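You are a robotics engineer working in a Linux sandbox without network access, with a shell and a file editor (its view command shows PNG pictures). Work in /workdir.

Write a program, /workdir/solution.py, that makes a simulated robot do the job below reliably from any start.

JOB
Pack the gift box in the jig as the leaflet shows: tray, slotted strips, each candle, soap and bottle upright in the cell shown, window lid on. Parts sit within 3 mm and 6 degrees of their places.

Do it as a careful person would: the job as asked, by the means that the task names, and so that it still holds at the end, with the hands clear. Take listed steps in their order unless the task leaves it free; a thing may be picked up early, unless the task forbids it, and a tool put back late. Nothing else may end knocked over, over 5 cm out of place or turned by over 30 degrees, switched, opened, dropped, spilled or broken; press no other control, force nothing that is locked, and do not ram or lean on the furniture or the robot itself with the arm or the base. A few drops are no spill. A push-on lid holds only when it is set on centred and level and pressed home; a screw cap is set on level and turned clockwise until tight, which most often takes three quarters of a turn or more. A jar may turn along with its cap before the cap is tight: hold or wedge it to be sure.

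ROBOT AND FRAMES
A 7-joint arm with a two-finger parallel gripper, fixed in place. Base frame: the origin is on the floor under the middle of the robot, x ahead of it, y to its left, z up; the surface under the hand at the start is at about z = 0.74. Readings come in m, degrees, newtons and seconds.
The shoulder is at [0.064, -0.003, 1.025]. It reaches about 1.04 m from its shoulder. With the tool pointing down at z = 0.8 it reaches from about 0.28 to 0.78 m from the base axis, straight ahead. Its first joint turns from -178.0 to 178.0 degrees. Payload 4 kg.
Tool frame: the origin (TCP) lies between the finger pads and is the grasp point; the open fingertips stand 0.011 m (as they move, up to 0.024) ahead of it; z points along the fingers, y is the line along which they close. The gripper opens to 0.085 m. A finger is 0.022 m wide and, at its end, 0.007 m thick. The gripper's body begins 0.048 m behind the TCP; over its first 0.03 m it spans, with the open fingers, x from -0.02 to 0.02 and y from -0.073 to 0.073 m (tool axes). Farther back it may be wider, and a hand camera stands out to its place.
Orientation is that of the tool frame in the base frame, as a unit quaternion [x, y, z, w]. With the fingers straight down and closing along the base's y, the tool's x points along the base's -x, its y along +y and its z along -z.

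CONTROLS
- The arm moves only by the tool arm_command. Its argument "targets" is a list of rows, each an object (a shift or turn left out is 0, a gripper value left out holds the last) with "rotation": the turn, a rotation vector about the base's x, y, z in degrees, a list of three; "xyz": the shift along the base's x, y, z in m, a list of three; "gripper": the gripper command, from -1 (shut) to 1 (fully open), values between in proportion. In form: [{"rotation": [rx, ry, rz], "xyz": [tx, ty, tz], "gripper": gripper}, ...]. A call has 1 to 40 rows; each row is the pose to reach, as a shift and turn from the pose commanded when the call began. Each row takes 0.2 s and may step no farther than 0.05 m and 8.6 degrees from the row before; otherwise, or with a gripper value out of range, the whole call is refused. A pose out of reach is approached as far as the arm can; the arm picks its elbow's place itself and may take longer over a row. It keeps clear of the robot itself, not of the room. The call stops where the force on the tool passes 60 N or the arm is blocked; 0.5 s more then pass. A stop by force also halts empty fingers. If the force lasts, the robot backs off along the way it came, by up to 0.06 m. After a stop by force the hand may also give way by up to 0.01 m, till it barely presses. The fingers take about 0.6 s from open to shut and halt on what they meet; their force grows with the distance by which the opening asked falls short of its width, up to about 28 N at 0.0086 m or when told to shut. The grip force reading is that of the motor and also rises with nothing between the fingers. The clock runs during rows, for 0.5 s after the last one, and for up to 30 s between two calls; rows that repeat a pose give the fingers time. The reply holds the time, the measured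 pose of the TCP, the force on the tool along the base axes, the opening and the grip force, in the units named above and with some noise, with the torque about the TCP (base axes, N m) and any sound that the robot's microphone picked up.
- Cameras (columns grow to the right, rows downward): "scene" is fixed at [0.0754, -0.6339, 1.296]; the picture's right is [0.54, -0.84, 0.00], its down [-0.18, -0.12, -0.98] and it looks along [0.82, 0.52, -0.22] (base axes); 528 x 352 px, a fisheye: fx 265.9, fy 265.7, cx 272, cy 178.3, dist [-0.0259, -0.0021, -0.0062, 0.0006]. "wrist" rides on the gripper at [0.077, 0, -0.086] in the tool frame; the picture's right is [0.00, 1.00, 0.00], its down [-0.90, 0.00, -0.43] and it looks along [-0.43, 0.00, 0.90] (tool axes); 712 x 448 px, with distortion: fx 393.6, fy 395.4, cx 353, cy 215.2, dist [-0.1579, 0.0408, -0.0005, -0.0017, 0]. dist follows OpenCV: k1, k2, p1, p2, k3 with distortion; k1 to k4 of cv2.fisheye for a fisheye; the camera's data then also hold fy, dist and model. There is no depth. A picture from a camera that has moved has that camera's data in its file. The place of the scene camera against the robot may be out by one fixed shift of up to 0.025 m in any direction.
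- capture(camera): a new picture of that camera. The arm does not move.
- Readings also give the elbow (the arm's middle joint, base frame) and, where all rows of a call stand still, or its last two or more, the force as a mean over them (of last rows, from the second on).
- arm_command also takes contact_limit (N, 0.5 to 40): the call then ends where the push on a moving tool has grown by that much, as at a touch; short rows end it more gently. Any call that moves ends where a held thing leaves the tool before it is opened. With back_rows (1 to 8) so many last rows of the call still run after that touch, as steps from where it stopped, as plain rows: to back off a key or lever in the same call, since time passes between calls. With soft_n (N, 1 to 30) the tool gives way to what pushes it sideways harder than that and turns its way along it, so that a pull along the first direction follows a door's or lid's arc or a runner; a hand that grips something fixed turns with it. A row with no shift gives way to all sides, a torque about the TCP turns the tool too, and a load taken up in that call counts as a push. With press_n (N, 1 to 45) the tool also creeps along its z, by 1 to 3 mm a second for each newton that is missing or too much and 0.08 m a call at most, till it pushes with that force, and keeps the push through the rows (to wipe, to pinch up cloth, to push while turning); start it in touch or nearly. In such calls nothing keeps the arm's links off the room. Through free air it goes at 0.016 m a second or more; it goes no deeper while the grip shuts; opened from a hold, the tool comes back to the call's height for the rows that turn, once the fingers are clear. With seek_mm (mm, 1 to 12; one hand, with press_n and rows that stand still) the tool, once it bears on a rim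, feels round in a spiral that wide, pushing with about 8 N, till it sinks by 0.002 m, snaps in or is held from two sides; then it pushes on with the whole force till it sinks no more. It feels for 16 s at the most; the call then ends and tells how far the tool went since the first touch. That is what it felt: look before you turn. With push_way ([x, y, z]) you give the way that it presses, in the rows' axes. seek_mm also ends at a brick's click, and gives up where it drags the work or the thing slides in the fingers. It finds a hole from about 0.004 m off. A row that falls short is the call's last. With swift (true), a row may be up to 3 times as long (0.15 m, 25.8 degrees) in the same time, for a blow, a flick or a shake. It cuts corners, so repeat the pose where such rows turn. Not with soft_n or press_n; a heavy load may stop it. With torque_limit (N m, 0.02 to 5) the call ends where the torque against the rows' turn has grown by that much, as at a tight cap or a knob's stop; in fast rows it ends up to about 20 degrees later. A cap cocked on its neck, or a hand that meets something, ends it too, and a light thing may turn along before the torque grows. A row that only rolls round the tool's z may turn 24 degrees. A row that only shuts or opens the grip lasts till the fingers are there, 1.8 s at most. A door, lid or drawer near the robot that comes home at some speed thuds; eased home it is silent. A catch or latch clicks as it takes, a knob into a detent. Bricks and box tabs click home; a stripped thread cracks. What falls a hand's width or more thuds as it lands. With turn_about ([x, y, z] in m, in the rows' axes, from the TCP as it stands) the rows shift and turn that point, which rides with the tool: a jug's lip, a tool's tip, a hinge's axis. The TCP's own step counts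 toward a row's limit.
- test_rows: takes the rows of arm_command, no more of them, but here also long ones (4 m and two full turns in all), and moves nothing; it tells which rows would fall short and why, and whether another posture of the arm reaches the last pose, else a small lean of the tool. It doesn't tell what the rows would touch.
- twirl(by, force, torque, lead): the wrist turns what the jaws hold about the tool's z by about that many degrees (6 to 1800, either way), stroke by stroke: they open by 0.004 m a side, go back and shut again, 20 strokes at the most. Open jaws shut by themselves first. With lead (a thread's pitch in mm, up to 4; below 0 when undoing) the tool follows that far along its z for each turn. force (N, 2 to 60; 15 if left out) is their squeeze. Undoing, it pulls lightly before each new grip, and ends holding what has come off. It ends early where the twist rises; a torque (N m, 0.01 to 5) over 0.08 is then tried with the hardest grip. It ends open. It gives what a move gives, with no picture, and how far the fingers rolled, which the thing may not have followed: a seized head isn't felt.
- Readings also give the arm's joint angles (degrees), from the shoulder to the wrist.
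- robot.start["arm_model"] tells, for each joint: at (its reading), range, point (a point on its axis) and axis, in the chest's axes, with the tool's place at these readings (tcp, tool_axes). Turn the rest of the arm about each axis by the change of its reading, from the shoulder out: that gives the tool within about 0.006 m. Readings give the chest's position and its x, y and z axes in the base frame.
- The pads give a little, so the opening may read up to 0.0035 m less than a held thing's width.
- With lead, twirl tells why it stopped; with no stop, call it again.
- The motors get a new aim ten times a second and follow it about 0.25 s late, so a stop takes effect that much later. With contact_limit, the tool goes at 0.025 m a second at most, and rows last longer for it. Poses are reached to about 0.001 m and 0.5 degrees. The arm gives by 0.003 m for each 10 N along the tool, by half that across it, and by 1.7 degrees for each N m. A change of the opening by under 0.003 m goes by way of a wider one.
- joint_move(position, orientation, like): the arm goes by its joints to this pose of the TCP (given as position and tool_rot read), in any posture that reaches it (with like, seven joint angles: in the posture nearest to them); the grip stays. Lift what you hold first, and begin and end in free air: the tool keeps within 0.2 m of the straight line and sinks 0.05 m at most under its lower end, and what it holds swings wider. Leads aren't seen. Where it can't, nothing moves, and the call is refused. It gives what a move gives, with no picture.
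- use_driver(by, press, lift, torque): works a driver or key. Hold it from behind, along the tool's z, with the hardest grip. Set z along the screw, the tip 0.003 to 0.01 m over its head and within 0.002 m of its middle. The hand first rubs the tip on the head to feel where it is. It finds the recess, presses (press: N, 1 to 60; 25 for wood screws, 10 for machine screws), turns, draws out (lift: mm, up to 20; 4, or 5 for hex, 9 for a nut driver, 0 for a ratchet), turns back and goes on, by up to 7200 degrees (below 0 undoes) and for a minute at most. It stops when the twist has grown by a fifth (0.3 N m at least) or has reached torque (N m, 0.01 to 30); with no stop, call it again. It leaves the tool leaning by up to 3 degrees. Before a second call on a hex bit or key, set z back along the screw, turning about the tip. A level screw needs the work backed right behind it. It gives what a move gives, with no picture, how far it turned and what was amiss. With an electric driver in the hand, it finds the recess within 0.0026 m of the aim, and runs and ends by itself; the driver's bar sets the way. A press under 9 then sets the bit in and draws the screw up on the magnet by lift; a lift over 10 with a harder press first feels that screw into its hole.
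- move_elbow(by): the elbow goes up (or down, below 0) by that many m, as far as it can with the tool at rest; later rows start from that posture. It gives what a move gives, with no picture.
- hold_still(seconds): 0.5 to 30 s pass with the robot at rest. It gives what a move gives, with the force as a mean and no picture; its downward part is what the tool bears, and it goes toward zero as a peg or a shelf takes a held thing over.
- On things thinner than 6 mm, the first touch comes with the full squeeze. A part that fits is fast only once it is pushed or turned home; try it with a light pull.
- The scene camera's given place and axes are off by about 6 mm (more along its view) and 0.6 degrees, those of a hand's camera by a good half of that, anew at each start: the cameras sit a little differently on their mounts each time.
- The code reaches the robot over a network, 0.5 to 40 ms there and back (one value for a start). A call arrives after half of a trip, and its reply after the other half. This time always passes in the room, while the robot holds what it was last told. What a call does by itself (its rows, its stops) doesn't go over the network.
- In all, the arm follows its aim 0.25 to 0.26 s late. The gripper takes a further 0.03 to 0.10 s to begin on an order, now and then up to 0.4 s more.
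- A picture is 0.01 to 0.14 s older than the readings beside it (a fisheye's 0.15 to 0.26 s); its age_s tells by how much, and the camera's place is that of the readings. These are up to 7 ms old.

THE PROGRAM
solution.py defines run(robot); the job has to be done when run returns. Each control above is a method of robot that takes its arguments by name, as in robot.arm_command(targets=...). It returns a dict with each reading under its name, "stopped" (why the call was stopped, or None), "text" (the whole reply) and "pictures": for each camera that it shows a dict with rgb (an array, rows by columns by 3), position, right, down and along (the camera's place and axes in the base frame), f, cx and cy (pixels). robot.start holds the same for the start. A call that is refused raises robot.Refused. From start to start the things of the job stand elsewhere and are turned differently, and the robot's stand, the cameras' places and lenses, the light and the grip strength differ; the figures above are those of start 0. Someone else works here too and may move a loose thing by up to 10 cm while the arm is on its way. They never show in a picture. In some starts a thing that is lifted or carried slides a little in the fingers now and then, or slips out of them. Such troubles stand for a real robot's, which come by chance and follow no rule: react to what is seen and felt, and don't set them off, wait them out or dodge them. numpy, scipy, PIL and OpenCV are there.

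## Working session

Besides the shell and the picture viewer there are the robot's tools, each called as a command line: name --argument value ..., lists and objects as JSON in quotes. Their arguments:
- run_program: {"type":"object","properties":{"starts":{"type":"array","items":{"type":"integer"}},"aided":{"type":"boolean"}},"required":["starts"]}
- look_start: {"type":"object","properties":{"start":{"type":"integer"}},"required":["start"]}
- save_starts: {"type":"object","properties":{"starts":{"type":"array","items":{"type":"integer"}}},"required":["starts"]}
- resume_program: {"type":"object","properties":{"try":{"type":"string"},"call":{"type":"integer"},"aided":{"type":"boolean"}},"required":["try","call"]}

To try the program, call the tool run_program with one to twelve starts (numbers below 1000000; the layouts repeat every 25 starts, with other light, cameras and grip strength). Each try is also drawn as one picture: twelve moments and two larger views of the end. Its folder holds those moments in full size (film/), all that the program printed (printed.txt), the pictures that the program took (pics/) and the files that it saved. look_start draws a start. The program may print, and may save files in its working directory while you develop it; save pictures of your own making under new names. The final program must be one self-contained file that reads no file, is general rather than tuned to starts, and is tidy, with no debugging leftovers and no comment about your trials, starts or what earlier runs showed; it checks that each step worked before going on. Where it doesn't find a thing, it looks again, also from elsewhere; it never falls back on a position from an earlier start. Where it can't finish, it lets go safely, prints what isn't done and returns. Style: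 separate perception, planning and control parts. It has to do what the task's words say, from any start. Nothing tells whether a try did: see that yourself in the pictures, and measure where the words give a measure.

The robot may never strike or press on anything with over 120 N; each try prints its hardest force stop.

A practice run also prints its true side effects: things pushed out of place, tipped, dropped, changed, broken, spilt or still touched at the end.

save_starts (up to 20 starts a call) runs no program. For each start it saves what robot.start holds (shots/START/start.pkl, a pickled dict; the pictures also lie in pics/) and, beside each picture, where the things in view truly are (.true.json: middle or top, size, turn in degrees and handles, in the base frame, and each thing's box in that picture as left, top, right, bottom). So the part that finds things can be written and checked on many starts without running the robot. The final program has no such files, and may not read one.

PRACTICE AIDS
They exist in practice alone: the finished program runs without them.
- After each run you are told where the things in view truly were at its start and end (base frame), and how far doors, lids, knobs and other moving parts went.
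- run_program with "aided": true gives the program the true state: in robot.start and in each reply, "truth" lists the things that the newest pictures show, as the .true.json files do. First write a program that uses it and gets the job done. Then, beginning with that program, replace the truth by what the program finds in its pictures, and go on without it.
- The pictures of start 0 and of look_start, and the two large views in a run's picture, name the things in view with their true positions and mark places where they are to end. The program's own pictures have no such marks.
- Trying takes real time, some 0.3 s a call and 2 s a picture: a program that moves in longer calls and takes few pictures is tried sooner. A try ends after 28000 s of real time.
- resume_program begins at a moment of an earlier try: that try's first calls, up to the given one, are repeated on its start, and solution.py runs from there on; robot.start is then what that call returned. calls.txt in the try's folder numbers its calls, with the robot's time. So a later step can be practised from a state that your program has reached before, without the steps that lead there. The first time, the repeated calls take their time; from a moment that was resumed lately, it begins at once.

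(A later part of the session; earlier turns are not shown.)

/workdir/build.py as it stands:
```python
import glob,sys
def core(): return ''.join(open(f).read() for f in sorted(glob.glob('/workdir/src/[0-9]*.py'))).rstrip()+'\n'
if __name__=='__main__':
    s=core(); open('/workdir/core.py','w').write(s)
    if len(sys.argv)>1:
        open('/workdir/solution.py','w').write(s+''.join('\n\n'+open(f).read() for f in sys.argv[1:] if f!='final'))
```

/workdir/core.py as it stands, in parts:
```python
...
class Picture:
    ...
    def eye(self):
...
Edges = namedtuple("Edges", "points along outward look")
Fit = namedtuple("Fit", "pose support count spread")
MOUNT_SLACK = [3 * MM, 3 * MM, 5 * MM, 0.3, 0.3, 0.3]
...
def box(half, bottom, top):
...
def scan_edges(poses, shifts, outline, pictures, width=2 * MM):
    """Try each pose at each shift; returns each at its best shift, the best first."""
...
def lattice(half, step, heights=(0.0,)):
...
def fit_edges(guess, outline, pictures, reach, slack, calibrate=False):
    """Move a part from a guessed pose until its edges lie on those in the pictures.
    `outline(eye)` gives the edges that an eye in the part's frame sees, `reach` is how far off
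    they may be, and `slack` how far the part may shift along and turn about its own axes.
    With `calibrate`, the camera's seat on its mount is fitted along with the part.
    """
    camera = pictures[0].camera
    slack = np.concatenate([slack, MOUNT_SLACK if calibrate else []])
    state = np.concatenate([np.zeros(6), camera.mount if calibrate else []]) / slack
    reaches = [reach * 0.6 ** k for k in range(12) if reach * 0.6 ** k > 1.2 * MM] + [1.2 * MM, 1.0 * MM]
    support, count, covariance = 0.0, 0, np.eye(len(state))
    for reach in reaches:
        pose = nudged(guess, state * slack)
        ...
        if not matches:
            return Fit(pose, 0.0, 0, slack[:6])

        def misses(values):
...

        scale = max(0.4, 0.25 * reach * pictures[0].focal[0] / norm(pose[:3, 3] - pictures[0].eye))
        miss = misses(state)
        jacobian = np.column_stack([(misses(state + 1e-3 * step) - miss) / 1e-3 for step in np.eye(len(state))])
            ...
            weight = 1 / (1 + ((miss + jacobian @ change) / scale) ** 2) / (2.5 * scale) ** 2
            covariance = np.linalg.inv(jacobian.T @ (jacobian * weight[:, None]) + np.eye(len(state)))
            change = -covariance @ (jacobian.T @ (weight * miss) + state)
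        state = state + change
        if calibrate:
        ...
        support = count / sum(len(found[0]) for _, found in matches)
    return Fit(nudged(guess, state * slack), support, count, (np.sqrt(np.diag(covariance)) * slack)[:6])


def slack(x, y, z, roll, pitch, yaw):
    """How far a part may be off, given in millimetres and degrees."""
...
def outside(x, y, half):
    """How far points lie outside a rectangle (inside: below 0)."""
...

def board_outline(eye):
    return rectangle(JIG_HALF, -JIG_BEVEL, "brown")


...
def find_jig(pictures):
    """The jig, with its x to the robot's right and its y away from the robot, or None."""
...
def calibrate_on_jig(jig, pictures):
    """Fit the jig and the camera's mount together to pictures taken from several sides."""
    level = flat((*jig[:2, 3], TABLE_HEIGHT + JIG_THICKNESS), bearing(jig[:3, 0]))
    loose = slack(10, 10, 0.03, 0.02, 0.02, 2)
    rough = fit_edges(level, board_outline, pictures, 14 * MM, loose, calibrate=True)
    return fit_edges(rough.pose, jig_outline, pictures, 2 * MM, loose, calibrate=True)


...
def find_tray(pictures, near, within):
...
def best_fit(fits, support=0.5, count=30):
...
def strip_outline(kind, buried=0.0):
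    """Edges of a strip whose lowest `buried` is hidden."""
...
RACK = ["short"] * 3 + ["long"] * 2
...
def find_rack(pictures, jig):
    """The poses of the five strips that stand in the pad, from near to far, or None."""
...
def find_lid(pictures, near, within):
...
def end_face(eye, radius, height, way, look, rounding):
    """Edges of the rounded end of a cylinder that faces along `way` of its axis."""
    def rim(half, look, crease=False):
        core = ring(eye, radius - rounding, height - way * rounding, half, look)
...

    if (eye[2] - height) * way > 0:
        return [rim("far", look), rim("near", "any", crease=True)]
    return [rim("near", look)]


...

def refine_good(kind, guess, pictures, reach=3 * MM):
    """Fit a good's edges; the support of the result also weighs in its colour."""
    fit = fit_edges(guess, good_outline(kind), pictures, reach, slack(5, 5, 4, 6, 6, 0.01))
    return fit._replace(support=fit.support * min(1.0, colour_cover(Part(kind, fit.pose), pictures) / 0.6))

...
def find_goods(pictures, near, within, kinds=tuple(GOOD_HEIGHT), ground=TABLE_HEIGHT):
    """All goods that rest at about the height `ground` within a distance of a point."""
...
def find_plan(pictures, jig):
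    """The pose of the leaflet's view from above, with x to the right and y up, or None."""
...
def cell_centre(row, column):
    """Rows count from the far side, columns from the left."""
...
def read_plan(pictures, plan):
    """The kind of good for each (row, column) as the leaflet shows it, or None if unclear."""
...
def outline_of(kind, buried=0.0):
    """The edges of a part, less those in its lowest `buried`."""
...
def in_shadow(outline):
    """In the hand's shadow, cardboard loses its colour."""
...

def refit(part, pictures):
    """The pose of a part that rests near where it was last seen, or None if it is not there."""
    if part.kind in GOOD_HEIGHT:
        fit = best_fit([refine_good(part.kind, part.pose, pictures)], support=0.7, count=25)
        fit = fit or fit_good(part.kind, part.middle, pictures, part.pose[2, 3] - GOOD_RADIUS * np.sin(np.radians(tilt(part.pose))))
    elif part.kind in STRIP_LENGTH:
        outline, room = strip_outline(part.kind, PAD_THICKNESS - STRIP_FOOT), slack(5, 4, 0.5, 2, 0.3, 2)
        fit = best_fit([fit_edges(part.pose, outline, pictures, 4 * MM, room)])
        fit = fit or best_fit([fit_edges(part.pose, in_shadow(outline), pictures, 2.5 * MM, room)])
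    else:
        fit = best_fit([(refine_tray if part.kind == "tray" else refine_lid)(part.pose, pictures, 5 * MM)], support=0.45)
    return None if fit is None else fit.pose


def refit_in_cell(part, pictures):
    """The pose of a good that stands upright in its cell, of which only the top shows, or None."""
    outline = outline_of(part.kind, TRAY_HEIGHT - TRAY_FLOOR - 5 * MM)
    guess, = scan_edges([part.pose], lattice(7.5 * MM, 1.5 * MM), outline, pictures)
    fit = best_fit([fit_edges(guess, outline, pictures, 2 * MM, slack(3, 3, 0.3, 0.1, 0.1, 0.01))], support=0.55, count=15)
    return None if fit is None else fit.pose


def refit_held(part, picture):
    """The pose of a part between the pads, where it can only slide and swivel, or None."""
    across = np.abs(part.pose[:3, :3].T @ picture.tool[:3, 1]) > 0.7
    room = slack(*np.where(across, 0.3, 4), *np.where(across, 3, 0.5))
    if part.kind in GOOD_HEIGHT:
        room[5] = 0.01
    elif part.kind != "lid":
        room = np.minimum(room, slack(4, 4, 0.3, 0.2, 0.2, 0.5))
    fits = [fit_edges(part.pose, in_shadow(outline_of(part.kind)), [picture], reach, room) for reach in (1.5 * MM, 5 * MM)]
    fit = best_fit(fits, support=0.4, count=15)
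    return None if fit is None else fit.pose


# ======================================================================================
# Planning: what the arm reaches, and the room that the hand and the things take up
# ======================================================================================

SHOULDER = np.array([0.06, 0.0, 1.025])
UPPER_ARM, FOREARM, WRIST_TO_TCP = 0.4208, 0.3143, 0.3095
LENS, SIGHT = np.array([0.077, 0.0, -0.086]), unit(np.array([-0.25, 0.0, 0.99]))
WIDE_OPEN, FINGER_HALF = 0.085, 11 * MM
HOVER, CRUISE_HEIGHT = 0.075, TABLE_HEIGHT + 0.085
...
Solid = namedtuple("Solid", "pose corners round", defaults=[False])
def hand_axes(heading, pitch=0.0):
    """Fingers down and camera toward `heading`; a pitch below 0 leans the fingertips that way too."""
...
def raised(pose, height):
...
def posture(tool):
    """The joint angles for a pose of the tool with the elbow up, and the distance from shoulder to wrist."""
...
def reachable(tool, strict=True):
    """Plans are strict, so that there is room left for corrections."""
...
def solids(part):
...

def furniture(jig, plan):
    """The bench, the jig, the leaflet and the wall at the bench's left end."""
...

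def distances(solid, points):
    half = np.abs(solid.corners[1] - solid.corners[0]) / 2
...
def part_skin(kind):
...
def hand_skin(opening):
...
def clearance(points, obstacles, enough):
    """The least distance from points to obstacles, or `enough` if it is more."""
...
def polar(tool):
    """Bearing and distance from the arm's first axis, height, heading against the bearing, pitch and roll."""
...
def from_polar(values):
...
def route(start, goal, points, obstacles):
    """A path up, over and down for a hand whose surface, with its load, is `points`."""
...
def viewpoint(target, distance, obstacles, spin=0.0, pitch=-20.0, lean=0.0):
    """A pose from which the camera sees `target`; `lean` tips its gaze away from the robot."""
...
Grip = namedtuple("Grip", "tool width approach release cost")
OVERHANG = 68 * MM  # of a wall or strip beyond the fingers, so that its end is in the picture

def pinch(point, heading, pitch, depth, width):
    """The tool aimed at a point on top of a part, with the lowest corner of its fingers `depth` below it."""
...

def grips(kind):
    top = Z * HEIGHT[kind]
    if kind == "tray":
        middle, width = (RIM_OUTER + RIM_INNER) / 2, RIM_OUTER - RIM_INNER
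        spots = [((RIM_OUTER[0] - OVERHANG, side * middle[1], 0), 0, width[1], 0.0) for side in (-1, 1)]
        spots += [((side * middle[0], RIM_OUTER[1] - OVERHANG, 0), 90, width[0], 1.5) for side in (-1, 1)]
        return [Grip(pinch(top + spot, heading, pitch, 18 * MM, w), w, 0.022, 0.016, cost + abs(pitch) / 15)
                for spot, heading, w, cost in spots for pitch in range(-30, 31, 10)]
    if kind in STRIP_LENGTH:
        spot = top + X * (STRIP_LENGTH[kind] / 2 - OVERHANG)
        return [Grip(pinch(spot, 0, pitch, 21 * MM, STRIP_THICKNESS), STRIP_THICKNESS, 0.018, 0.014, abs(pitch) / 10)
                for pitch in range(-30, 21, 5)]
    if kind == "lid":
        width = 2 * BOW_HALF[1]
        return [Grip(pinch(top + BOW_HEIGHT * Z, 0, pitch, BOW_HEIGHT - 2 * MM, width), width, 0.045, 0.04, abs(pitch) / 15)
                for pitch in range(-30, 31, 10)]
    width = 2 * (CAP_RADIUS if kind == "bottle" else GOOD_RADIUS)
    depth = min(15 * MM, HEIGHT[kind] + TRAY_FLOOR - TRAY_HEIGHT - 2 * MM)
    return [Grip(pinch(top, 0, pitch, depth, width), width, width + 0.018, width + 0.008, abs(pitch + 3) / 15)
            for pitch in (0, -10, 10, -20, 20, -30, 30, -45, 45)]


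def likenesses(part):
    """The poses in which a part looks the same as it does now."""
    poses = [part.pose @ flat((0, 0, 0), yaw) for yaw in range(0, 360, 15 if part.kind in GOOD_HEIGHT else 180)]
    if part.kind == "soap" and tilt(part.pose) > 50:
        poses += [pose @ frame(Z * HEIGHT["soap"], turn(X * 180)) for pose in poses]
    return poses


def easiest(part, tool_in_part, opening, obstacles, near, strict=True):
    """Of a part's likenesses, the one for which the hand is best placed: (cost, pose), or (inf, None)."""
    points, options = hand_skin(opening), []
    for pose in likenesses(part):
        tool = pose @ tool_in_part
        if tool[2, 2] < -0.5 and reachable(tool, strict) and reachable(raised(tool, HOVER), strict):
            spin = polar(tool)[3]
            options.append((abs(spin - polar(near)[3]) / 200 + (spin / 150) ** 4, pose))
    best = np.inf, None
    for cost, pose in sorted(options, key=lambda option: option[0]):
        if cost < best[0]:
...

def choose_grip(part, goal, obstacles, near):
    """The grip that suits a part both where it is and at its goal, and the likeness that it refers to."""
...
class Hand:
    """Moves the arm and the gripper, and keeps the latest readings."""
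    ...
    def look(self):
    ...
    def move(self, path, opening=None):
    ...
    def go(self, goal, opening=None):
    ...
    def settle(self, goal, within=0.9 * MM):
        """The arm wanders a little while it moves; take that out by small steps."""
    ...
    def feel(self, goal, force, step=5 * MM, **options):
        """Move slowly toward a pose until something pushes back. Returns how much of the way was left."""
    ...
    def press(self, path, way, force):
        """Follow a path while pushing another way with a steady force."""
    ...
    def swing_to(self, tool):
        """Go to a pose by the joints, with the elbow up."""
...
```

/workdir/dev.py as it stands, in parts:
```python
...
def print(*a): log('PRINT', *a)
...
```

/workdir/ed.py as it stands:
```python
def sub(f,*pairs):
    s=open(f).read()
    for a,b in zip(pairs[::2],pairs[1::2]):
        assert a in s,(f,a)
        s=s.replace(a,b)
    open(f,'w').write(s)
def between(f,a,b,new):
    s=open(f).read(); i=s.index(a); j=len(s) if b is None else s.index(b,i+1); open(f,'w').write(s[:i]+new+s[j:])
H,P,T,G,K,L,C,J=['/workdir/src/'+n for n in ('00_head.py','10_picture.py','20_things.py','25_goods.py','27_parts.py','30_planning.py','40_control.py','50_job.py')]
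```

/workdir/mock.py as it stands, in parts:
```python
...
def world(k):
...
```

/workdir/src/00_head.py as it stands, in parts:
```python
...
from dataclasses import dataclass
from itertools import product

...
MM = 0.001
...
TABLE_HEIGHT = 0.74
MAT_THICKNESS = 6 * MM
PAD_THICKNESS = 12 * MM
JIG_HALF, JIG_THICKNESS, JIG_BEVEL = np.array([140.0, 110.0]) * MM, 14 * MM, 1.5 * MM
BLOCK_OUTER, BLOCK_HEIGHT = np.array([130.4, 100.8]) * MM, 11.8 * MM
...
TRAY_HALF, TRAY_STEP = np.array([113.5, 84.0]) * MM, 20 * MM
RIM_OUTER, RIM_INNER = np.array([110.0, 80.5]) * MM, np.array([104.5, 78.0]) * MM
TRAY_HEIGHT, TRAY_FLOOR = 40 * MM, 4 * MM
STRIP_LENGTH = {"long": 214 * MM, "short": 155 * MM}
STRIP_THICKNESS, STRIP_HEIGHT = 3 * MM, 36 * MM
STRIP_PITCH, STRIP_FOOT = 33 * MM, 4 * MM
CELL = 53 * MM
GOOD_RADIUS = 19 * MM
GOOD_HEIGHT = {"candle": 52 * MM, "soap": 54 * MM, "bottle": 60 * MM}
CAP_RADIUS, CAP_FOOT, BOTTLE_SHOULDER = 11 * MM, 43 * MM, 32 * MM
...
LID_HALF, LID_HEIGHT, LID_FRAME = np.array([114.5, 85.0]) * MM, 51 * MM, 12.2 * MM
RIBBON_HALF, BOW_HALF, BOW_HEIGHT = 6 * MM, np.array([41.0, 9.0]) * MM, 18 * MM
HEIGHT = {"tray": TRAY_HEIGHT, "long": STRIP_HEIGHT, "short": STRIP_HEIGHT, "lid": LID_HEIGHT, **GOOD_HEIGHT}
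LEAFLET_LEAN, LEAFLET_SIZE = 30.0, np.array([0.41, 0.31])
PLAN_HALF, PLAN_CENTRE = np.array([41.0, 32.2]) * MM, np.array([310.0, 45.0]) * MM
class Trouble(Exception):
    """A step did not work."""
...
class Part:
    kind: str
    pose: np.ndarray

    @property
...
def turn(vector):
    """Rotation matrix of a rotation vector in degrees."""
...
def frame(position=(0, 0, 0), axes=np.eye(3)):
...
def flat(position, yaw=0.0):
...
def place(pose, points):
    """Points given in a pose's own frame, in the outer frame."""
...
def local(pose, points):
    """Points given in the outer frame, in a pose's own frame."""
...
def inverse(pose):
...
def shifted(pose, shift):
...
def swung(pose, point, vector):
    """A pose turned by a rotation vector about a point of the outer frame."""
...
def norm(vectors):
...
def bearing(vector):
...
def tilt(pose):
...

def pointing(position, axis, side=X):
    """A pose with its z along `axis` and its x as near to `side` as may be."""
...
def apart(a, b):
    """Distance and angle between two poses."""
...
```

View /workdir/v/a.png

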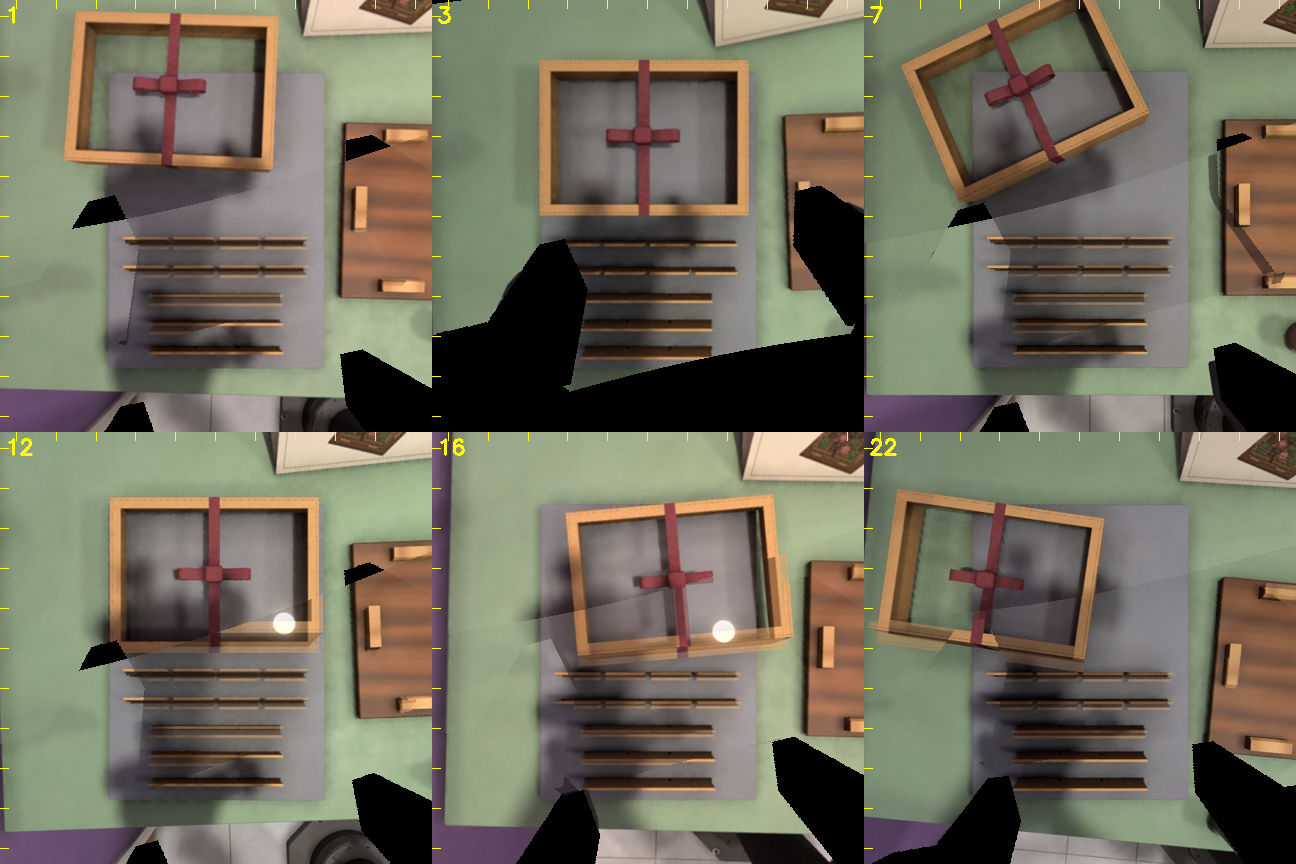

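```bash
cd /workdir; cp -r src src_v1; cat > e.py <<'E'
from ed import *
sub(H,'''PAD_THICKNESS = 12 * MM
''','''PAD_CORNERS, PAD_THICKNESS = np.array([(-135.0, -89.0), (135.0, 281.0)]) * MM, 12 * MM
''','''    kind: str
    pose: np.ndarray
''','''    """A thing to be packed. Once it is, `seat` is its pose in the tray."""
    kind: str
    pose: np.ndarray
    seat: np.ndarray = None
    lost: bool = False
''','''def pointing(''','''def level(pose, height=None):
    """A pose turned upright, and brought to a height if one is given."""
    return flat((*pose[:2, 3], pose[2, 3] if height is None else height), bearing(pose[:3, 0]))


def pointing(''')
sub(P,'''        scale = max(0.4, 0.25 * reach * pictures[0].focal[0] / norm(pose[:3, 3] - pictures[0].eye))
''','''        pixel = np.mean([norm(pose[:3, 3] - p.eye) / p.focal[0] for p, _ in matches])
        scale = max(0.4, 0.25 * reach / pixel)
''','''< 1.0))''','''< max(1.0, 0.55 * MM / pixel)))''',
'Fit = namedtuple("Fit", "pose support count spread")','Fit = namedtuple("Fit", "pose support count")',
'support, count, covariance = 0.0, 0, np.eye(len(state))','support, count = 0.0, 0',
'Fit(pose, 0.0, 0, slack[:6])','Fit(pose, 0.0, 0)',
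'''            covariance = np.linalg.inv(jacobian.T @ (jacobian * weight[:, None]) + np.eye(len(state)))
            change = -covariance @ (jacobian.T @ (weight * miss) + state)
''','''            stiffness = jacobian.T @ (jacobian * weight[:, None]) + np.eye(len(state))
            change = -np.linalg.solve(stiffness, jacobian.T @ (weight * miss) + state)
''',', support, count, (np.sqrt(np.diag(covariance)) * slack)[:6])',', support, count)')
sub(T,'''    level = flat((*jig[:2, 3], TABLE_HEIGHT + JIG_THICKNESS), bearing(jig[:3, 0]))
    loose = slack(10, 10, 0.03, 0.02, 0.02, 2)
    rough = fit_edges(level, board_outline, pictures, 14 * MM, loose, calibrate=True)
    return fit_edges(rough.pose, jig_outline, pictures, 2 * MM, loose, calibrate=True)
''','''    rough = fit_edges(level(jig, TABLE_HEIGHT + JIG_THICKNESS), board_outline, pictures, 14 * MM, SLIDING, calibrate=True)
    return fit_edges(rough.pose, jig_outline, pictures, 2 * MM, SLIDING, calibrate=True)


def refit_jig(guess, pictures):
    fit = fit_edges(level(guess, TABLE_HEIGHT + JIG_THICKNESS), board_outline, pictures, 8 * MM, SLIDING)
    return fit.pose if fit.support > 0.55 else None
''','''def board_outline(eye):''','''SLIDING = slack(10, 10, 0.03, 0.02, 0.02, 2)


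def board_outline(eye):''')
sub(G,'''    def rim(half, look, crease=False):''','''    def rim(half, look, crease=False):''',
'''        return [rim("far", look), rim("near", "any", crease=True)]''','''        return [rim("far", look)] + [rim("near", "any", crease=True)] * (rounding < 2 * MM or norm(eye[:2]) < 0.35 * norm(eye))''',
'''def refine_good(kind, guess, pictures, reach=3 * MM):''','''def refine_good(kind, guess, pictures, lean=6.0):''',
'''pictures, reach, slack(5, 5, 4, 6, 6, 0.01))''','''pictures, 3 * MM, slack(5, 5, 4, lean, lean, 0.01))''')
between(K,'def refit(part',None,'''def refit(part, pictures):
    """The pose of a part that rests near where it was last seen, or None if it is not there."""
    if part.kind in GOOD_HEIGHT:
        upright = tilt(part.pose) < 4
        fit = refine_good(part.kind, level(part.pose) if upright else part.pose, pictures, lean=0.1 if upright else 1.5)
        fit = best_fit([fit], support=0.55, count=25)
    elif part.kind in STRIP_LENGTH:
        outline, room = strip_outline(part.kind, PAD_THICKNESS - STRIP_FOOT), slack(5, 4, 0.5, 2, 0.3, 2)
        fit = best_fit([fit_edges(part.pose, outline, pictures, 4 * MM, room)])
        fit = fit or best_fit([fit_edges(part.pose, in_shadow(outline), pictures, 2.5 * MM, room)])
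    else:
        fit = best_fit([(refine_tray if part.kind == "tray" else refine_lid)(part.pose, pictures, 5 * MM)], support=0.45)
    return None if fit is None else fit.pose


def refit_rim(tray, pictures):
    """The pose of the tray in the jig, judged by its rim alone, or None."""
    fit = best_fit([fit_edges(tray, tray_rim, pictures, reach, slack(4, 4, 0.1, 0.1, 0.1, 1)) for reach in (2 * MM, 5 * MM)], support=0.55)
    return None if fit is None else fit.pose


def refit_in_cell(part, pictures):
    """The pose of a good that stands upright in its cell, of which only the top shows, or None."""
    outline = outline_of(part.kind, TRAY_HEIGHT - TRAY_FLOOR - 5 * MM)
    guess, = scan_edges([part.pose], lattice(7.5 * MM, 1.5 * MM), outline, pictures)
    fit = best_fit([fit_edges(guess, outline, pictures, 2 * MM, slack(3, 3, 0.3, 0.1, 0.1, 0.01))], support=0.45, count=12)
    return None if fit is None else fit.pose


def refit_held(part, picture):
    """The pose of a part between the pads: as it was taken, unless it has clearly slid or swivelled."""
    outline, tool = in_shadow(outline_of(part.kind)), picture.tool
    across = np.abs(part.pose[:3, :3].T @ tool[:3, 1]) > 0.7
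    loose = slack(*np.where(across, 0.3, 4), *np.where(across, 3, 0.5))
    if part.kind in GOOD_HEIGHT:
        loose[5], tight = 0.01, slack(0.3, 0.3, 0.3, 0.2, 0.2, 0.01)
    else:
        tight = np.minimum(loose, slack(4, 4, 0.3, 0.2, 0.2, 0.5))
    slides, swivels = lattice(12 * MM, 2 * MM) @ tool[:3, [0, 2, 1]].T, range(-20, 21, 4)
    if part.kind in STRIP_LENGTH:
        loose, slides, swivels = tight, np.outer(np.arange(-14, 15) * MM, part.pose[:3, 0]), [0]
    guesses = scan_edges([swung(part.pose, tool[:3, 3], tool[:3, 1] * angle) for angle in swivels], slides, outline, [picture], MM)
    taken = max((fit_edges(part.pose, outline, [picture], reach, tight) for reach in (1.5 * MM, 5 * MM)), key=lambda fit: fit.count)
    slid = best_fit([fit_edges(guess, outline, [picture], 2 * MM, loose) for guess in guesses[:3]], count=1.3 * taken.count + 3)
    return slid.pose if slid else taken.pose if taken.support > 0.4 else part.pose


def find_part(part, pictures, within, others):
    """The pose of a part that may be anywhere within a distance of where it was, or None."""
    if part.kind in GOOD_HEIGHT:
        found = [good for ground in (0, JIG_THICKNESS, JIG_THICKNESS + TRAY_HEIGHT - 4 * MM)
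                 for good in find_goods(pictures, part.middle, within, [part.kind], TABLE_HEIGHT + ground)
                 if all(norm(good.middle - other.middle) > 0.025 for other in others)]
        fit = best_fit([refine_good(part.kind, good.pose, pictures) for good in found], count=25)
    elif part.kind in STRIP_LENGTH:
        fit = None
    else:
        fit = (find_tray if part.kind == "tray" else find_lid)(pictures, part.middle, within)
    return None if fit is None else fit.pose

''')
between(L,'def furniture','def distances','''def furniture(bench, jig, pad, plan):
    """The bench with the wall at its left end, the jig, the pad and the leaflet, as far as they are known."""
    shapes = [(frame(), box((2, 2), 0, TABLE_HEIGHT)), (bench, np.array([(-1.5, -1, -1), (-0.58, 1, 1)])),
              (jig, box(JIG_HALF, -JIG_THICKNESS, 0)), (pad, np.column_stack([PAD_CORNERS, (-PAD_THICKNESS, 0)])),
              (plan, np.array([(*-PLAN_CENTRE, -0.1), (*(LEAFLET_SIZE - PLAN_CENTRE), 0.005)]))]
    return [Solid(pose, corners) for pose, corners in shapes if pose is not None]


''')
between(L,'def grips(kind)','def likenesses','''def grips(kind):
    """The grips with which a part can be put into its place."""
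    top = Z * HEIGHT[kind]
    if kind == "tray":
        middle, width = (RIM_OUTER + RIM_INNER) / 2, RIM_OUTER - RIM_INNER
        spots = [((RIM_OUTER[0] - OVERHANG, side * middle[1], 0), 0, width[1], 0.0) for side in (-1, 1)]
        spots += [((side * middle[0], RIM_OUTER[1] - OVERHANG, 0), 90, width[0], 1.5) for side in (-1, 1)]
        spots += [((CELL / 2, side * middle[1], 0), 0, width[1], 2.5) for side in (-1, 1)]
        return [Grip(pinch(top + spot, heading, pitch, 18 * MM, w), w, 0.022, 0.016, cost + abs(pitch) / 15)
                for spot, heading, w, cost in spots for pitch in range(-30, 31, 10)]
    if kind in STRIP_LENGTH:
        spot = top + X * (STRIP_LENGTH[kind] / 2 - OVERHANG)
        return [Grip(pinch(spot, 0, pitch, depth * MM, STRIP_THICKNESS), STRIP_THICKNESS, opening * MM, 0.014, cost + abs(pitch) / 10)
                for depth, opening, cost in ((21, 18, 0), (17, 14, 1), (14, 13, 2.5)) for pitch in range(-30, 21, 5)]
    if kind == "lid":
        return [bow_grip(0, pitch, 0.045) for pitch in range(-30, 31, 10)]
    width = 2 * (CAP_RADIUS if kind == "bottle" else GOOD_RADIUS)
    depth = min(15 * MM, HEIGHT[kind] + TRAY_FLOOR - TRAY_HEIGHT - 2 * MM)
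    return [Grip(pinch(top, 0, pitch, depth, width), width, width + 0.018, width + 0.008, abs(pitch + 3) / 15)
            for pitch in (0, -10, 10, -20, 20, -30, 30, -45, 45)]


def bow_grip(skew, pitch, opening):
    width = 2 * BOW_HALF[1]
    tool = pinch(Z * (LID_HEIGHT + BOW_HEIGHT), skew, pitch, BOW_HEIGHT - 2 * MM, width)
    return Grip(tool, width, opening, opening, abs(skew) / 10 + abs(pitch) / 15)


def makeshift_grips(kind):
    """Further grips, which are only good for moving a part to where it can be taken properly."""
    if kind == "lid":
        return [bow_grip(skew, pitch, 0.045 + abs(skew) * 0.8 * MM) for skew in range(-50, 51, 10) for pitch in range(-55, 1, 5)]
    if kind in GOOD_HEIGHT:
        width, side = 2 * GOOD_RADIUS, frame(Z * 0.024, turn(Y * 90))
        return [Grip(side @ pinch(Z * 0, heading, pitch, 13 * MM, width), width, width + 0.018, width + 0.012, abs(pitch) / 15)
                for heading in (0, 180) for pitch in range(-40, 41, 20)]
    return []


def resting_places(kind, pad):
    """Poses on the pad in which a part may be put down for a while."""
    if kind in STRIP_LENGTH:
        return [pad @ frame(Y * (index * STRIP_PITCH + side * 9 * MM)) for index in range(-2, 3) for side in (-1, 1)]
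    if kind == "lid":
        return [pad @ flat(Y * y, yaw) for y in (-0.02, 0.03, 0.08) for yaw in range(0, 180, 15)]
    spots = [(0.09, -1.5 * STRIP_PITCH, 0), (0.0, -0.5 * STRIP_PITCH, 0)]
    lying = frame((-HEIGHT[kind] / 2, 0, GOOD_RADIUS), turn(Y * 90))
    return [pad @ frame(spot) for spot in spots] + [pad @ flat(spot, yaw) @ lying for spot in spots for yaw in range(0, 360, 45)]


''')
between(L,'def choose_grip',None,'''def choose_grip(part, goal, choices, obstacles, near):
    """The grip that best suits a part both where it is and at its goal."""
    best = Choice(np.inf, None, None)
    for grip in sorted(choices, key=lambda grip: grip.cost):
        if grip.cost < best.cost:
            taking, pose = easiest(part, grip.tool, grip.approach, obstacles, near)
            if grip.cost + taking < best.cost:
                leaving, _ = easiest(Part(part.kind, goal), grip.tool, grip.release, obstacles, pose @ grip.tool)
                best = min(best, Choice(grip.cost + taking + leaving, grip, pose), key=lambda choice: choice.cost)
    return best


def free_places(kind, places, obstacles):
    points = part_skin(kind)
    above = points[points[:, 2] > 0.02] if kind in STRIP_LENGTH else points
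    return [pose for pose in places if clearance(place(raised(pose, 5 * MM), above), obstacles, 1.0) > 4 * MM]


def choose_detour(part, goal, places, obstacles, near):
    """A grip for moving a part to a place from where it can go on to its goal, and that place."""
    onward = [choose_grip(Part(part.kind, pose), goal, grips(part.kind), obstacles, near).cost for pose in places]
    choices = [grip for grip in grips(part.kind) + makeshift_grips(part.kind)
               if easiest(part, grip.tool, grip.approach, obstacles, near)[1] is not None]
    best = np.inf, Choice(np.inf, None, None), None
    for cost, pose in zip(onward, places):
        if cost < best[0]:
            choice = choose_grip(part, pose, choices, obstacles, near)
            best = min(best, (cost + choice.cost, choice, pose), key=lambda option: option[0])
    return best[1:]

''')
sub(L,'''OVERHANG = ''','''# A grip with its cost where it is used, and the likeness of the part that it refers to.
Choice = namedtuple("Choice", "cost grip pose")
OVERHANG = ''','''def easiest(''','''def nearest_likeness(part, pose):
    return min(likenesses(part), key=lambda likeness: apart(likeness, pose)[1])


def easiest(''')
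E
python3 e.py; cat > src/50_job.py <<'E'
# ======================================================================================
# The job: looking round
# ======================================================================================

ATTEMPTS = 6
BENCH_VIEWS = [(0.04, -0.07), (0.14, 0.12), (0.38, 0.10), (0.36, -0.07), (-0.30, -0.06), (-0.28, 0.14)]


class Explorer:
    """Moves about without touching anything, and keeps what is known about the bench."""

    def __init__(self, robot):
        self.hand = Hand(robot)
        self.bench = self.jig = self.pad = self.plan = self.layout = self.tray = self.lid = None
        self.strips, self.goods = [], []
        self.held = self.in_hand = None

    def parts(self, but=None):
        return [part for part in [self.tray, self.lid] + self.strips + self.goods if part not in (None, but, self.held)]

    def obstacles(self, but=None):
        things = [solid for part in self.parts(but) if not part.lost for solid in solids(part)]
        return furniture(self.bench, self.jig, self.pad, self.plan) + things

    def travel(self, goal, opening=None):
        points = hand_skin(max(opening or 0, self.hand.opening))
        if self.held:
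            points = np.concatenate([points, place(self.in_hand, part_skin(self.held.kind))])
        self.hand.move(route(self.hand.aim, goal, points, self.obstacles()), opening)

    def view(self, target, distance, **way):
        self.travel(viewpoint(target, distance, self.obstacles(), **way), None if self.held else WIDE_OPEN)
        return self.hand.look()

    def view_bench(self, x, y, distance, **way):
        return self.view(place(self.bench, (x, y, 0)), distance, **way)

    def locate_jig(self):
        for azimuth in (30, 0, 60, 15, 45):
            self.hand.swing_to(from_polar((azimuth, 0.58, 1.15, 0, -25, 0)))
            pictures = [self.hand.look()]
            self.bench = self.jig = find_jig(pictures)
            if self.jig is None:
                continue
            pictures += [self.view_bench(0, 0, 0.36, spin=spin, pitch=pitch) for spin, pitch in ((80, 12), (0, -25), (-80, 12))]
            fit = calibrate_on_jig(self.jig, pictures)
            if fit.support > 0.5:
                self.bench = self.jig = fit.pose
                return
        raise Trouble("the jig was not found")

    def read_leaflet(self):
        for x, distance, spin in ((0.11, 0.29, -80), (0.06, 0.30, -50), (0.16, 0.27, -100), (0.1, 0.36, 0)):
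            pictures = [self.view(place(self.bench, (x, 0.23, 0.025)), distance, spin=spin, pitch=-15, lean=30)]
            self.plan = find_plan(pictures, self.bench)
            self.layout = self.plan is not None and read_plan(pictures, self.plan)
            if self.layout:
                return
        raise Trouble("the leaflet could not be read")

    def locate_rack_and_lid(self):
        for shift in (0.0, 0.05, -0.05):
            pictures = [self.view_bench(-0.33, y + shift, distance) for y, distance in ((0.17, 0.45), (-0.06, 0.33))]
            rack, lid = find_rack(pictures, self.bench), find_lid(pictures, place(self.bench, (-0.33, 0.15, 0)), 0.25)
            if rack and lid:
                self.strips, self.lid = [Part(kind, pose) for kind, pose in zip(RACK, rack)], Part("lid", lid.pose)
                self.pad = level(rack[2], TABLE_HEIGHT + PAD_THICKNESS)
                return
        raise Trouble("the strips or the lid were not found")

    def locate_tray_and_goods(self):
        pictures = []
        for shift in (0.0, 0.06, -0.06):
            pictures += [self.view_bench(x + shift, y - shift / 2, 0.44) for x, y in BENCH_VIEWS[:4]]
            tray = find_tray(pictures, place(self.bench, (0.3, 0.1, 0)), 0.3)
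            self.goods = find_goods(pictures, place(self.bench, (0.18, -0.02, 0)), 0.45)
            if tray and len(self.goods) >= len(self.layout):
                break
        if not tray:
            raise Trouble("the tray was not found")
        self.tray = Part("tray", tray.pose)

    def spot(self, part):
        """Look for a part from where the hand is. Returns whether it is still about where it was."""
        before, pose = part.pose, refit(part, [self.hand.look()])
        part.lost = pose is None
        if part.lost:
            return False
        part.pose = nearest_likeness(Part(part.kind, pose), before)
        shift, swing = apart(part.pose, before)
        return shift < 12 * MM and swing < 15

    def seek(self, part):
        """Look for a lost part, first around where it was and then all over the bench."""
        near = [(*local(self.bench, part.middle)[:2], 0.36, spin) for spin in (-45, 45)]
        wide = [(x, y, 0.44, 0) for x, y in BENCH_VIEWS]
        pictures = []
        for views, within in ((near, 0.2), (wide, 0.7)):
            pictures += [self.view_bench(x, y, distance, spin=spin) for x, y, distance, spin in views]
            pose = find_part(part, pictures, within, [other for other in self.parts(part) if other.kind == part.kind])
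            if pose is not None:
                part.pose, part.lost = pose, False
                return
        raise Trouble(f"the {part.kind} was not found")

    def measure_jig(self):
        """The jig is loose. Find it again, and return the picture of it."""
        picture = self.view(self.jig[:3, 3], 0.27, spin=polar(self.hand.aim)[3])
        pose = refit_jig(self.jig, [picture])
        if pose is None:
            pictures = [self.view(self.jig[:3, 3], 0.45, spin=spin) for spin in (-45, 45)]
            pose = find_jig(pictures)
            if pose is None:
                raise Trouble("the jig was not seen")
            self.jig = pose
            picture = self.view(self.jig[:3, 3], 0.27)
            pose = refit_jig(self.jig, [picture])
        self.jig = self.jig if pose is None else pose
        return picture

    def measure_tray(self):
        """Measure the jig and the tray in it, and return the picture of them."""
        picture = self.measure_jig()
        pose = refit(Part("tray", self.jig), [picture])
        if pose is None:
            raise Trouble("the tray was not seen in the jig")
        self.move_tray(pose)
        return picture

    def move_tray(self, pose):
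        self.tray.pose = pose
        for part in self.parts():
            if part.seat is not None:
                part.pose = pose @ part.seat


# ======================================================================================
# The job: taking things and putting them down
# ======================================================================================

DIP, DIP_ANGLE, DIP_GAP = 10 * MM, {"long": 6.0, "short": 10.0}, {"long": 1.0 * MM, "short": 1.8 * MM}
CIRCLE = np.array([turn(Z * angle) @ X for angle in range(0, 360, 45)])


class Handler(Explorer):
    """Takes parts, carries them and fits them in."""

    def __init__(self, robot):
        super().__init__(robot)
        self.grip = self.origin = None

    def holding(self):
        return self.held is not None and 0.55 * self.grip.width < self.hand.opening < self.grip.approach - 3 * MM

    def carrying(self, pose):
        """The pose of the tool that brings the held part to a pose."""
        return pose @ inverse(self.in_hand)

    def places_for(self, part):
        places = [self.origin] if part is self.tray else resting_places(part.kind, self.pad)
        return free_places(part.kind, places, self.obstacles(but=part))

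    def fetch(self, part, goal):
        """Take a part so that it can go to its goal; if need be, move it to a better place first."""
        for _ in range(ATTEMPTS):
            if part.lost:
                self.seek(part)
            obstacles, stop = self.obstacles(but=part), None
            choice = choose_grip(part, goal, grips(part.kind), obstacles, self.hand.aim)
            if choice.grip is None and part is not self.tray:
                choice, stop = choose_detour(part, goal, self.places_for(part), obstacles, self.hand.aim)
            if choice.grip is None:
                part.lost = True
                raise Trouble(f"there is no way to grasp the {part.kind}")
            part.pose = choice.pose
            self.travel(raised(part.pose @ choice.grip.tool, HOVER), choice.grip.approach)
            if self.spot(part):
                self.take(part, choice.grip)
                if stop is None:
                    return
                self.put_down([stop])
        raise Trouble(f"the {part.kind} could not be taken")

    def take(self, part, grip):
        """From above a part, close the fingers on it."""
        hand, tool = self.hand, part.pose @ grip.tool
        hand.go(raised(tool, 0.028), grip.approach)
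        if hand.feel(tool, 4.0) > 5 * MM:
            part.lost = part.seat is None
            raise Trouble(f"the fingers met something on their way to the {part.kind}")
        hand.settle(tool, 2.0 * MM)
        slip = local(tool, hand.pose[:3, 3]) * (1, 0, 1)
        hand.grip(0.0)
        self.held, self.in_hand, self.grip, self.origin = part, shifted(inverse(grip.tool), -slip), grip, part.pose
        if not self.holding():
            raise Trouble(f"the fingers missed the {part.kind}")

    def carry(self, goals):
        """Bring the held part over the easiest of some goals and see how it sits in the fingers.

        Returns the likeness of that goal which it is to take, and the picture.
        """
        kind, hand = self.held.kind, self.hand
        options = [easiest(Part(kind, goal), inverse(self.in_hand), self.grip.release, self.obstacles(), hand.aim, False) for goal in goals]
        _, goal = min(options, key=lambda option: option[0], default=(np.inf, None))
        if goal is None:
            raise Trouble(f"the hand cannot bring the {kind} to its place")
        self.travel(self.carrying(raised(goal, HOVER)))
        picture = hand.look()
        self.in_hand = inverse(hand.pose) @ refit_held(Part(kind, hand.pose @ self.in_hand), picture)
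        return goal, picture

    def carry_to_tray(self, seat):
        """Bring the held part over a seat in the tray, which may have moved. Returns its goal."""
        for _ in range(2):
            goal, picture = self.carry([self.tray.pose @ seat])
            pose = refit_rim(self.tray.pose, [picture])
            if pose is not None:
                goal = pose @ inverse(self.tray.pose) @ goal
                self.move_tray(pose)
                break
            self.measure_tray()
        else:
            goal, _ = self.carry([self.tray.pose @ seat])
        return goal

    def release(self):
        self.hand.grip(self.grip.release)
        self.held.pose, self.held = self.hand.pose @ self.in_hand, None
        self.hand.go(raised(self.hand.aim, HOVER))

    def put_down(self, places):
        part = self.held
        goal, _ = self.carry(places)
        self.hand.go(self.carrying(raised(goal, 0.03)))
        self.hand.feel(self.carrying(raised(goal, -0.015)), 3.0, step=7 * MM)
        self.release()
        part.lost = part is self.lid

    def square_strip(self):
        """Press the held strip flat onto the pad, and take it anew while it stands between the fingers."""
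        hand = self.hand
        goal, _ = self.carry(self.places_for(self.held))
        hand.go(self.carrying(raised(goal, 0.035)))
        hand.feel(self.carrying(raised(goal, -6 * MM)), 12.0, soft_n=1.0)
        hand.grip(7 * MM)
        tool = goal @ self.grip.tool
        hand.settle(shifted(tool, goal[:3, 1] * local(goal, hand.pose[:3, 3])[1]), 1.2 * MM)
        hand.grip(0.0)
        self.in_hand = inverse(self.grip.tool)
        if not self.holding():
            raise Trouble("the fingers missed the strip")

    def set_down(self, goal):
        """From just above it, stand the held part exactly at its goal."""
        hand, tool = self.hand, self.carrying(goal)
        early = hand.feel(raised(tool, 4 * MM), 3.0, step=10 * MM)
        if early > 12 * MM:
            raise Trouble(f"the {self.held.kind} met something on its way down")
        if hand.stopped:
            tool = raised(tool, hand.pose[2, 3] - tool[2, 3])
        for _ in range(3):
            hand.settle(raised(tool, 3.5 * MM), 1.2 * MM)
            hand.feel(raised(tool, -6 * MM), 2.0, step=5 * MM)
            if norm(hand.pose[:2, 3] - tool[:2, 3]) < 1.2 * MM:
                break

    def nudge(self, part, goal):
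        """Shift a part by a few millimetres."""
        choice = choose_grip(part, goal, grips(part.kind), self.obstacles(but=part), self.hand.aim)
        if choice.grip is None:
            return
        goal, part.pose = goal @ inverse(nearest_likeness(part, goal)) @ choice.pose, choice.pose
        self.travel(raised(part.pose @ choice.grip.tool, HOVER), choice.grip.approach)
        self.take(part, choice.grip)
        self.set_down(goal)
        self.release()

    def lower_onto(self, goal, entry, force):
        """Lower the held part into a close fit that begins `entry` above its goal."""
        hand = self.hand
        for offset in np.vstack([np.zeros((2, 3)), CIRCLE[[0, 4, 2, 6, 1, 5, 3, 7]] * 1.8 * MM]):
            tool = self.carrying(goal @ frame(offset))
            hand.go(raised(tool, entry + 5 * MM))
            hand.settle(raised(tool, entry + 5 * MM), 0.8 * MM)
            if hand.feel(raised(tool, entry - 7 * MM), 2.0, step=6 * MM) < 3 * MM and not hand.stopped:
                hand.feel(raised(tool, -6 * MM), force, step=6 * MM, soft_n=1.0)
                return
        raise Trouble(f"the {self.held.kind} does not go in")

    def slot_in(self, goal):
        """Dip one end of the held strip, keep it against the wall, lower the other end and push both home."""
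        hand, kind, along, across = self.hand, self.held.kind, goal[:3, 0], goal[:3, 1]
        end, angle = X * STRIP_LENGTH[kind] / 2, DIP_ANGLE[kind]
        for gap in DIP_GAP[kind] + np.array([0, 0.8, 1.6]) * MM:
            on_rim = shifted(goal, Z * (TRAY_HEIGHT - TRAY_FLOOR) - along * gap)
            tipped = swung(on_rim, place(on_rim, end), across * angle)
            above, dipped = (self.carrying(tipped @ frame(Z * height)) for height in (4 * MM, -DIP))
            hand.go(above)
            hand.settle(above)
            if hand.feel(dipped, 3.0, step=7 * MM) < 3 * MM:
                break
        else:
            raise Trouble("the strip's first end missed its place")
        wiggle = (0, 0, 1.5, 3, 1.5, 0, -1.5, -3, -1.5, 0) if kind == "long" else (0, 0, 0)
        hand.press([shifted(hand.aim, across * side * MM) for side in wiggle], along, 1.6)
        if (hand.pose[:3, 3] - dipped[:3, 3]) @ along > 12 * MM:
            raise Trouble("the strip did not meet the wall")
        rim = place(hand.aim @ self.in_hand, end + Z * DIP)
        hand.press([swung(hand.aim, rim, -across * angle * share) for share in np.linspace(0.1, 1, 7)], along, 1.6)
        if abs(hand.moment @ across) > 0.35:
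            raise Trouble("the strip's second end missed its place")
        hand.go(shifted(hand.aim, -along * 1.6 * MM))
        self.push_home(self.carrying(goal)[2, 3])

    def push_home(self, height):
        """Push the held strip down, giving way sideways; where it catches on a slot's mouth, rub it round."""
        hand = self.hand
        for radius in (1.3 * MM, 2.2 * MM, 3 * MM, None):
            hand.feel(raised(hand.aim, height - hand.aim[2, 3] - 4 * MM), 10.0, soft_n=1.0)
            if not self.holding():
                raise Trouble("the strip slipped")
            if hand.pose[2, 3] < height + 5 * MM:
                return
            if radius:
                caught = hand.pose
                for part in np.split(CIRCLE * radius, 4):
                    hand.press([frame((*(caught[:3, 3] + offset)[:2], hand.aim[2, 3]), caught[:3, :3]) for offset in part], -Z, 3.0)
                    if hand.pose[2, 3] < caught[2, 3] - 3 * MM:
                        break
        raise Trouble("the strip did not go down")

    def back_off(self):
        """After a mishap, get the hand back into free air."""
        hand = self.hand
        hand.aim = hand.pose
        if self.held and not self.holding():
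            self.held.pose, self.held.lost, self.held.seat = hand.pose @ self.in_hand, True, None
            self.held = None
            if hand.opening > 1.5 * MM:
                hand.grip(self.grip.approach)
        if hand.pose[2, 3] < CRUISE_HEIGHT + 0.04:
            hand.feel(raised(hand.aim, 0.04), 15.0, step=10 * MM, soft_n=1.0)
            hand.aim = hand.pose


# ======================================================================================
# The job: the steps of the leaflet
# ======================================================================================

def misplacement(pose, goal, half=(0.0, 0.0)):
    """How far the worst corner of a part lies beside its place."""
    corners = np.array(list(product((-half[0], half[0]), (-half[1], half[1]), [0.0])))
    return norm((place(pose, corners) - place(goal, corners))[:, :2]).max()


class Packer(Handler):
    """Each step may be run again after any mishap, and ends only when its result has been checked."""

    def steps(self):
        yield "finding the jig", self.locate_jig
        yield "reading the leaflet", self.read_leaflet
        yield "finding the strips and the lid", self.locate_rack_and_lid
        yield "finding the tray and the goods", self.locate_tray_and_goods
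        yield "putting the tray into the jig", self.pack_tray
        for index, y in ((4, 0.5), (3, -0.5)):
            yield "setting in a long strip", partial(self.pack_strip, index, frame((0, y * CELL, TRAY_FLOOR)))
        for index, x in ((2, -1), (1, 0), (0, 1)):
            yield "setting in a short strip", partial(self.pack_strip, index, flat((x * CELL, 0, TRAY_FLOOR), 90))
        yield "centring the tray", self.centre_tray
        for cell in product(range(3), range(4)):
            yield f"filling row {cell[0] + 1}, column {cell[1] + 1}", partial(self.pack_good, cell)
        yield "checking the goods", self.check_goods
        yield "putting the lid on", self.pack_lid

    def persist(self, step):
        for attempts_left in reversed(range(ATTEMPTS + 2)):
            try:
                return step()
            except Trouble as trouble:
                self.back_off()
                if not attempts_left:
                    raise
                print(f"Trying again: {trouble}.")

    def empty_hand(self):
        if self.held:
            self.put_down(self.places_for(self.held))

    def pack_tray(self):
        if self.origin is not None:
            self.empty_hand()
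            self.measure_jig()
        self.fetch(self.tray, self.jig)
        self.lower_onto(self.carry([self.jig])[0], BLOCK_HEIGHT, 5.0)
        self.release()
        self.measure_tray()
        if apart(self.tray.pose, self.jig)[0] > 4.5 * MM or tilt(self.tray.pose) > 1.5:
            raise Trouble("the tray does not sit in the jig")

    def pack_strip(self, index, seat):
        strip = self.strips[index]
        if strip.seat is not None:
            return
        if self.held:
            self.square_strip()
        else:
            self.fetch(strip, self.tray.pose @ seat)
        self.slot_in(self.carry_to_tray(seat))
        strip.seat = seat
        self.release()

    def centre_tray(self):
        """The tray has some play between the jig's blocks."""
        if self.held:
            self.release()
        for _ in range(2):
            self.measure_tray()
            if misplacement(self.tray.pose, self.jig, TRAY_HALF - CELL / 2) < 1.5 * MM:
                return
            self.nudge(self.tray, self.jig)
        self.measure_tray()

    def choose_good(self, kind, goal):
        """A good that is lost or lies on the tray goes first, and otherwise the handiest."""
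        def cost(good):
            if good.lost or outside(*local(self.tray.pose, good.middle)[:2], TRAY_HALF) < 0:
                return -1
            return choose_grip(good, goal, grips(kind), self.obstacles(but=good), self.hand.aim).cost

        if not any(good.kind == kind and good.seat is None for good in self.goods):
            self.goods.append(Part(kind, self.bench @ frame(X * 0.3), lost=True))
        return min((good for good in self.goods if good.kind == kind and good.seat is None), key=cost)

    def pack_good(self, cell):
        seat = frame(cell_centre(*cell) + Z * TRAY_FLOOR)
        if self.held:
            self.held.seat = None
            self.empty_hand()
        good = next((good for good in self.goods if good.seat is not None and np.allclose(good.seat, seat)), None)
        if good is None:
            good = self.choose_good(self.layout[cell], self.tray.pose @ seat)
            self.fetch(good, self.tray.pose @ seat)
            goal = self.carry_to_tray(seat)
            self.hand.go(self.carrying(raised(goal, TRAY_HEIGHT + 6 * MM)))
            self.set_down(goal)
            good.seat = seat
            self.release()
            picture = self.hand.look()
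        else:
            picture = self.view(good.top, 0.18)
        for _ in range(3):
            if self.measure_good(good, picture) < 1.7 * MM:
                return
            self.nudge(good, self.tray.pose @ seat)
            picture = self.hand.look()

    def measure_good(self, good, picture):
        """How far a packed good stands from the middle of its cell."""
        tray = refit_rim(self.tray.pose, [picture])
        if tray is not None:
            self.move_tray(tray)
        goal = self.tray.pose @ good.seat
        pose = refit_in_cell(Part(good.kind, goal), [picture])
        if pose is None:
            good.lost, good.seat = True, None
            raise Trouble(f"the {good.kind} does not stand in its cell")
        good.pose = pose
        return misplacement(pose, goal)

    def check_goods(self):
        picture = self.measure_tray()
        for cell, kind in self.layout.items():
            goal = self.tray.pose @ frame(cell_centre(*cell) + Z * TRAY_FLOOR)
            pose = refit_in_cell(Part(kind, goal), [picture])
            if self.held or pose is None or misplacement(pose, goal) > 2.3 * MM:
                self.pack_good(cell)

    def pack_lid(self):
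        seat = frame(Z * TRAY_STEP)
        if self.held:
            self.empty_hand()
            self.measure_tray()
        self.fetch(self.lid, self.tray.pose @ seat)
        self.lower_onto(self.carry([self.tray.pose @ seat])[0], TRAY_HEIGHT - TRAY_STEP, 12.0)
        self.release()
        self.view(self.lid.top, 0.27, spin=polar(self.hand.aim)[3])
        if not self.spot(self.lid) or norm(self.lid.pose[:3, 3] - place(self.tray.pose, Z * TRAY_STEP)) > 5 * MM or tilt(self.lid.pose) > 1.5:
            raise Trouble("the lid does not sit on the tray")


def run(robot):
    packer = Packer(robot)
    steps = list(packer.steps())
    for index, (_, step) in enumerate(steps):
        try:
            packer.persist(step)
        except Trouble as trouble:
            print(f"Stopped: {trouble}. Not done: {'; '.join(name for name, _ in steps[index:])}.")
            return
    print("The gift box is packed.")
E
sed -i 's/^from itertools import product/from functools import partial\nfrom itertools import product/' src/00_head.py
python3 - <<'E'
from ed import *
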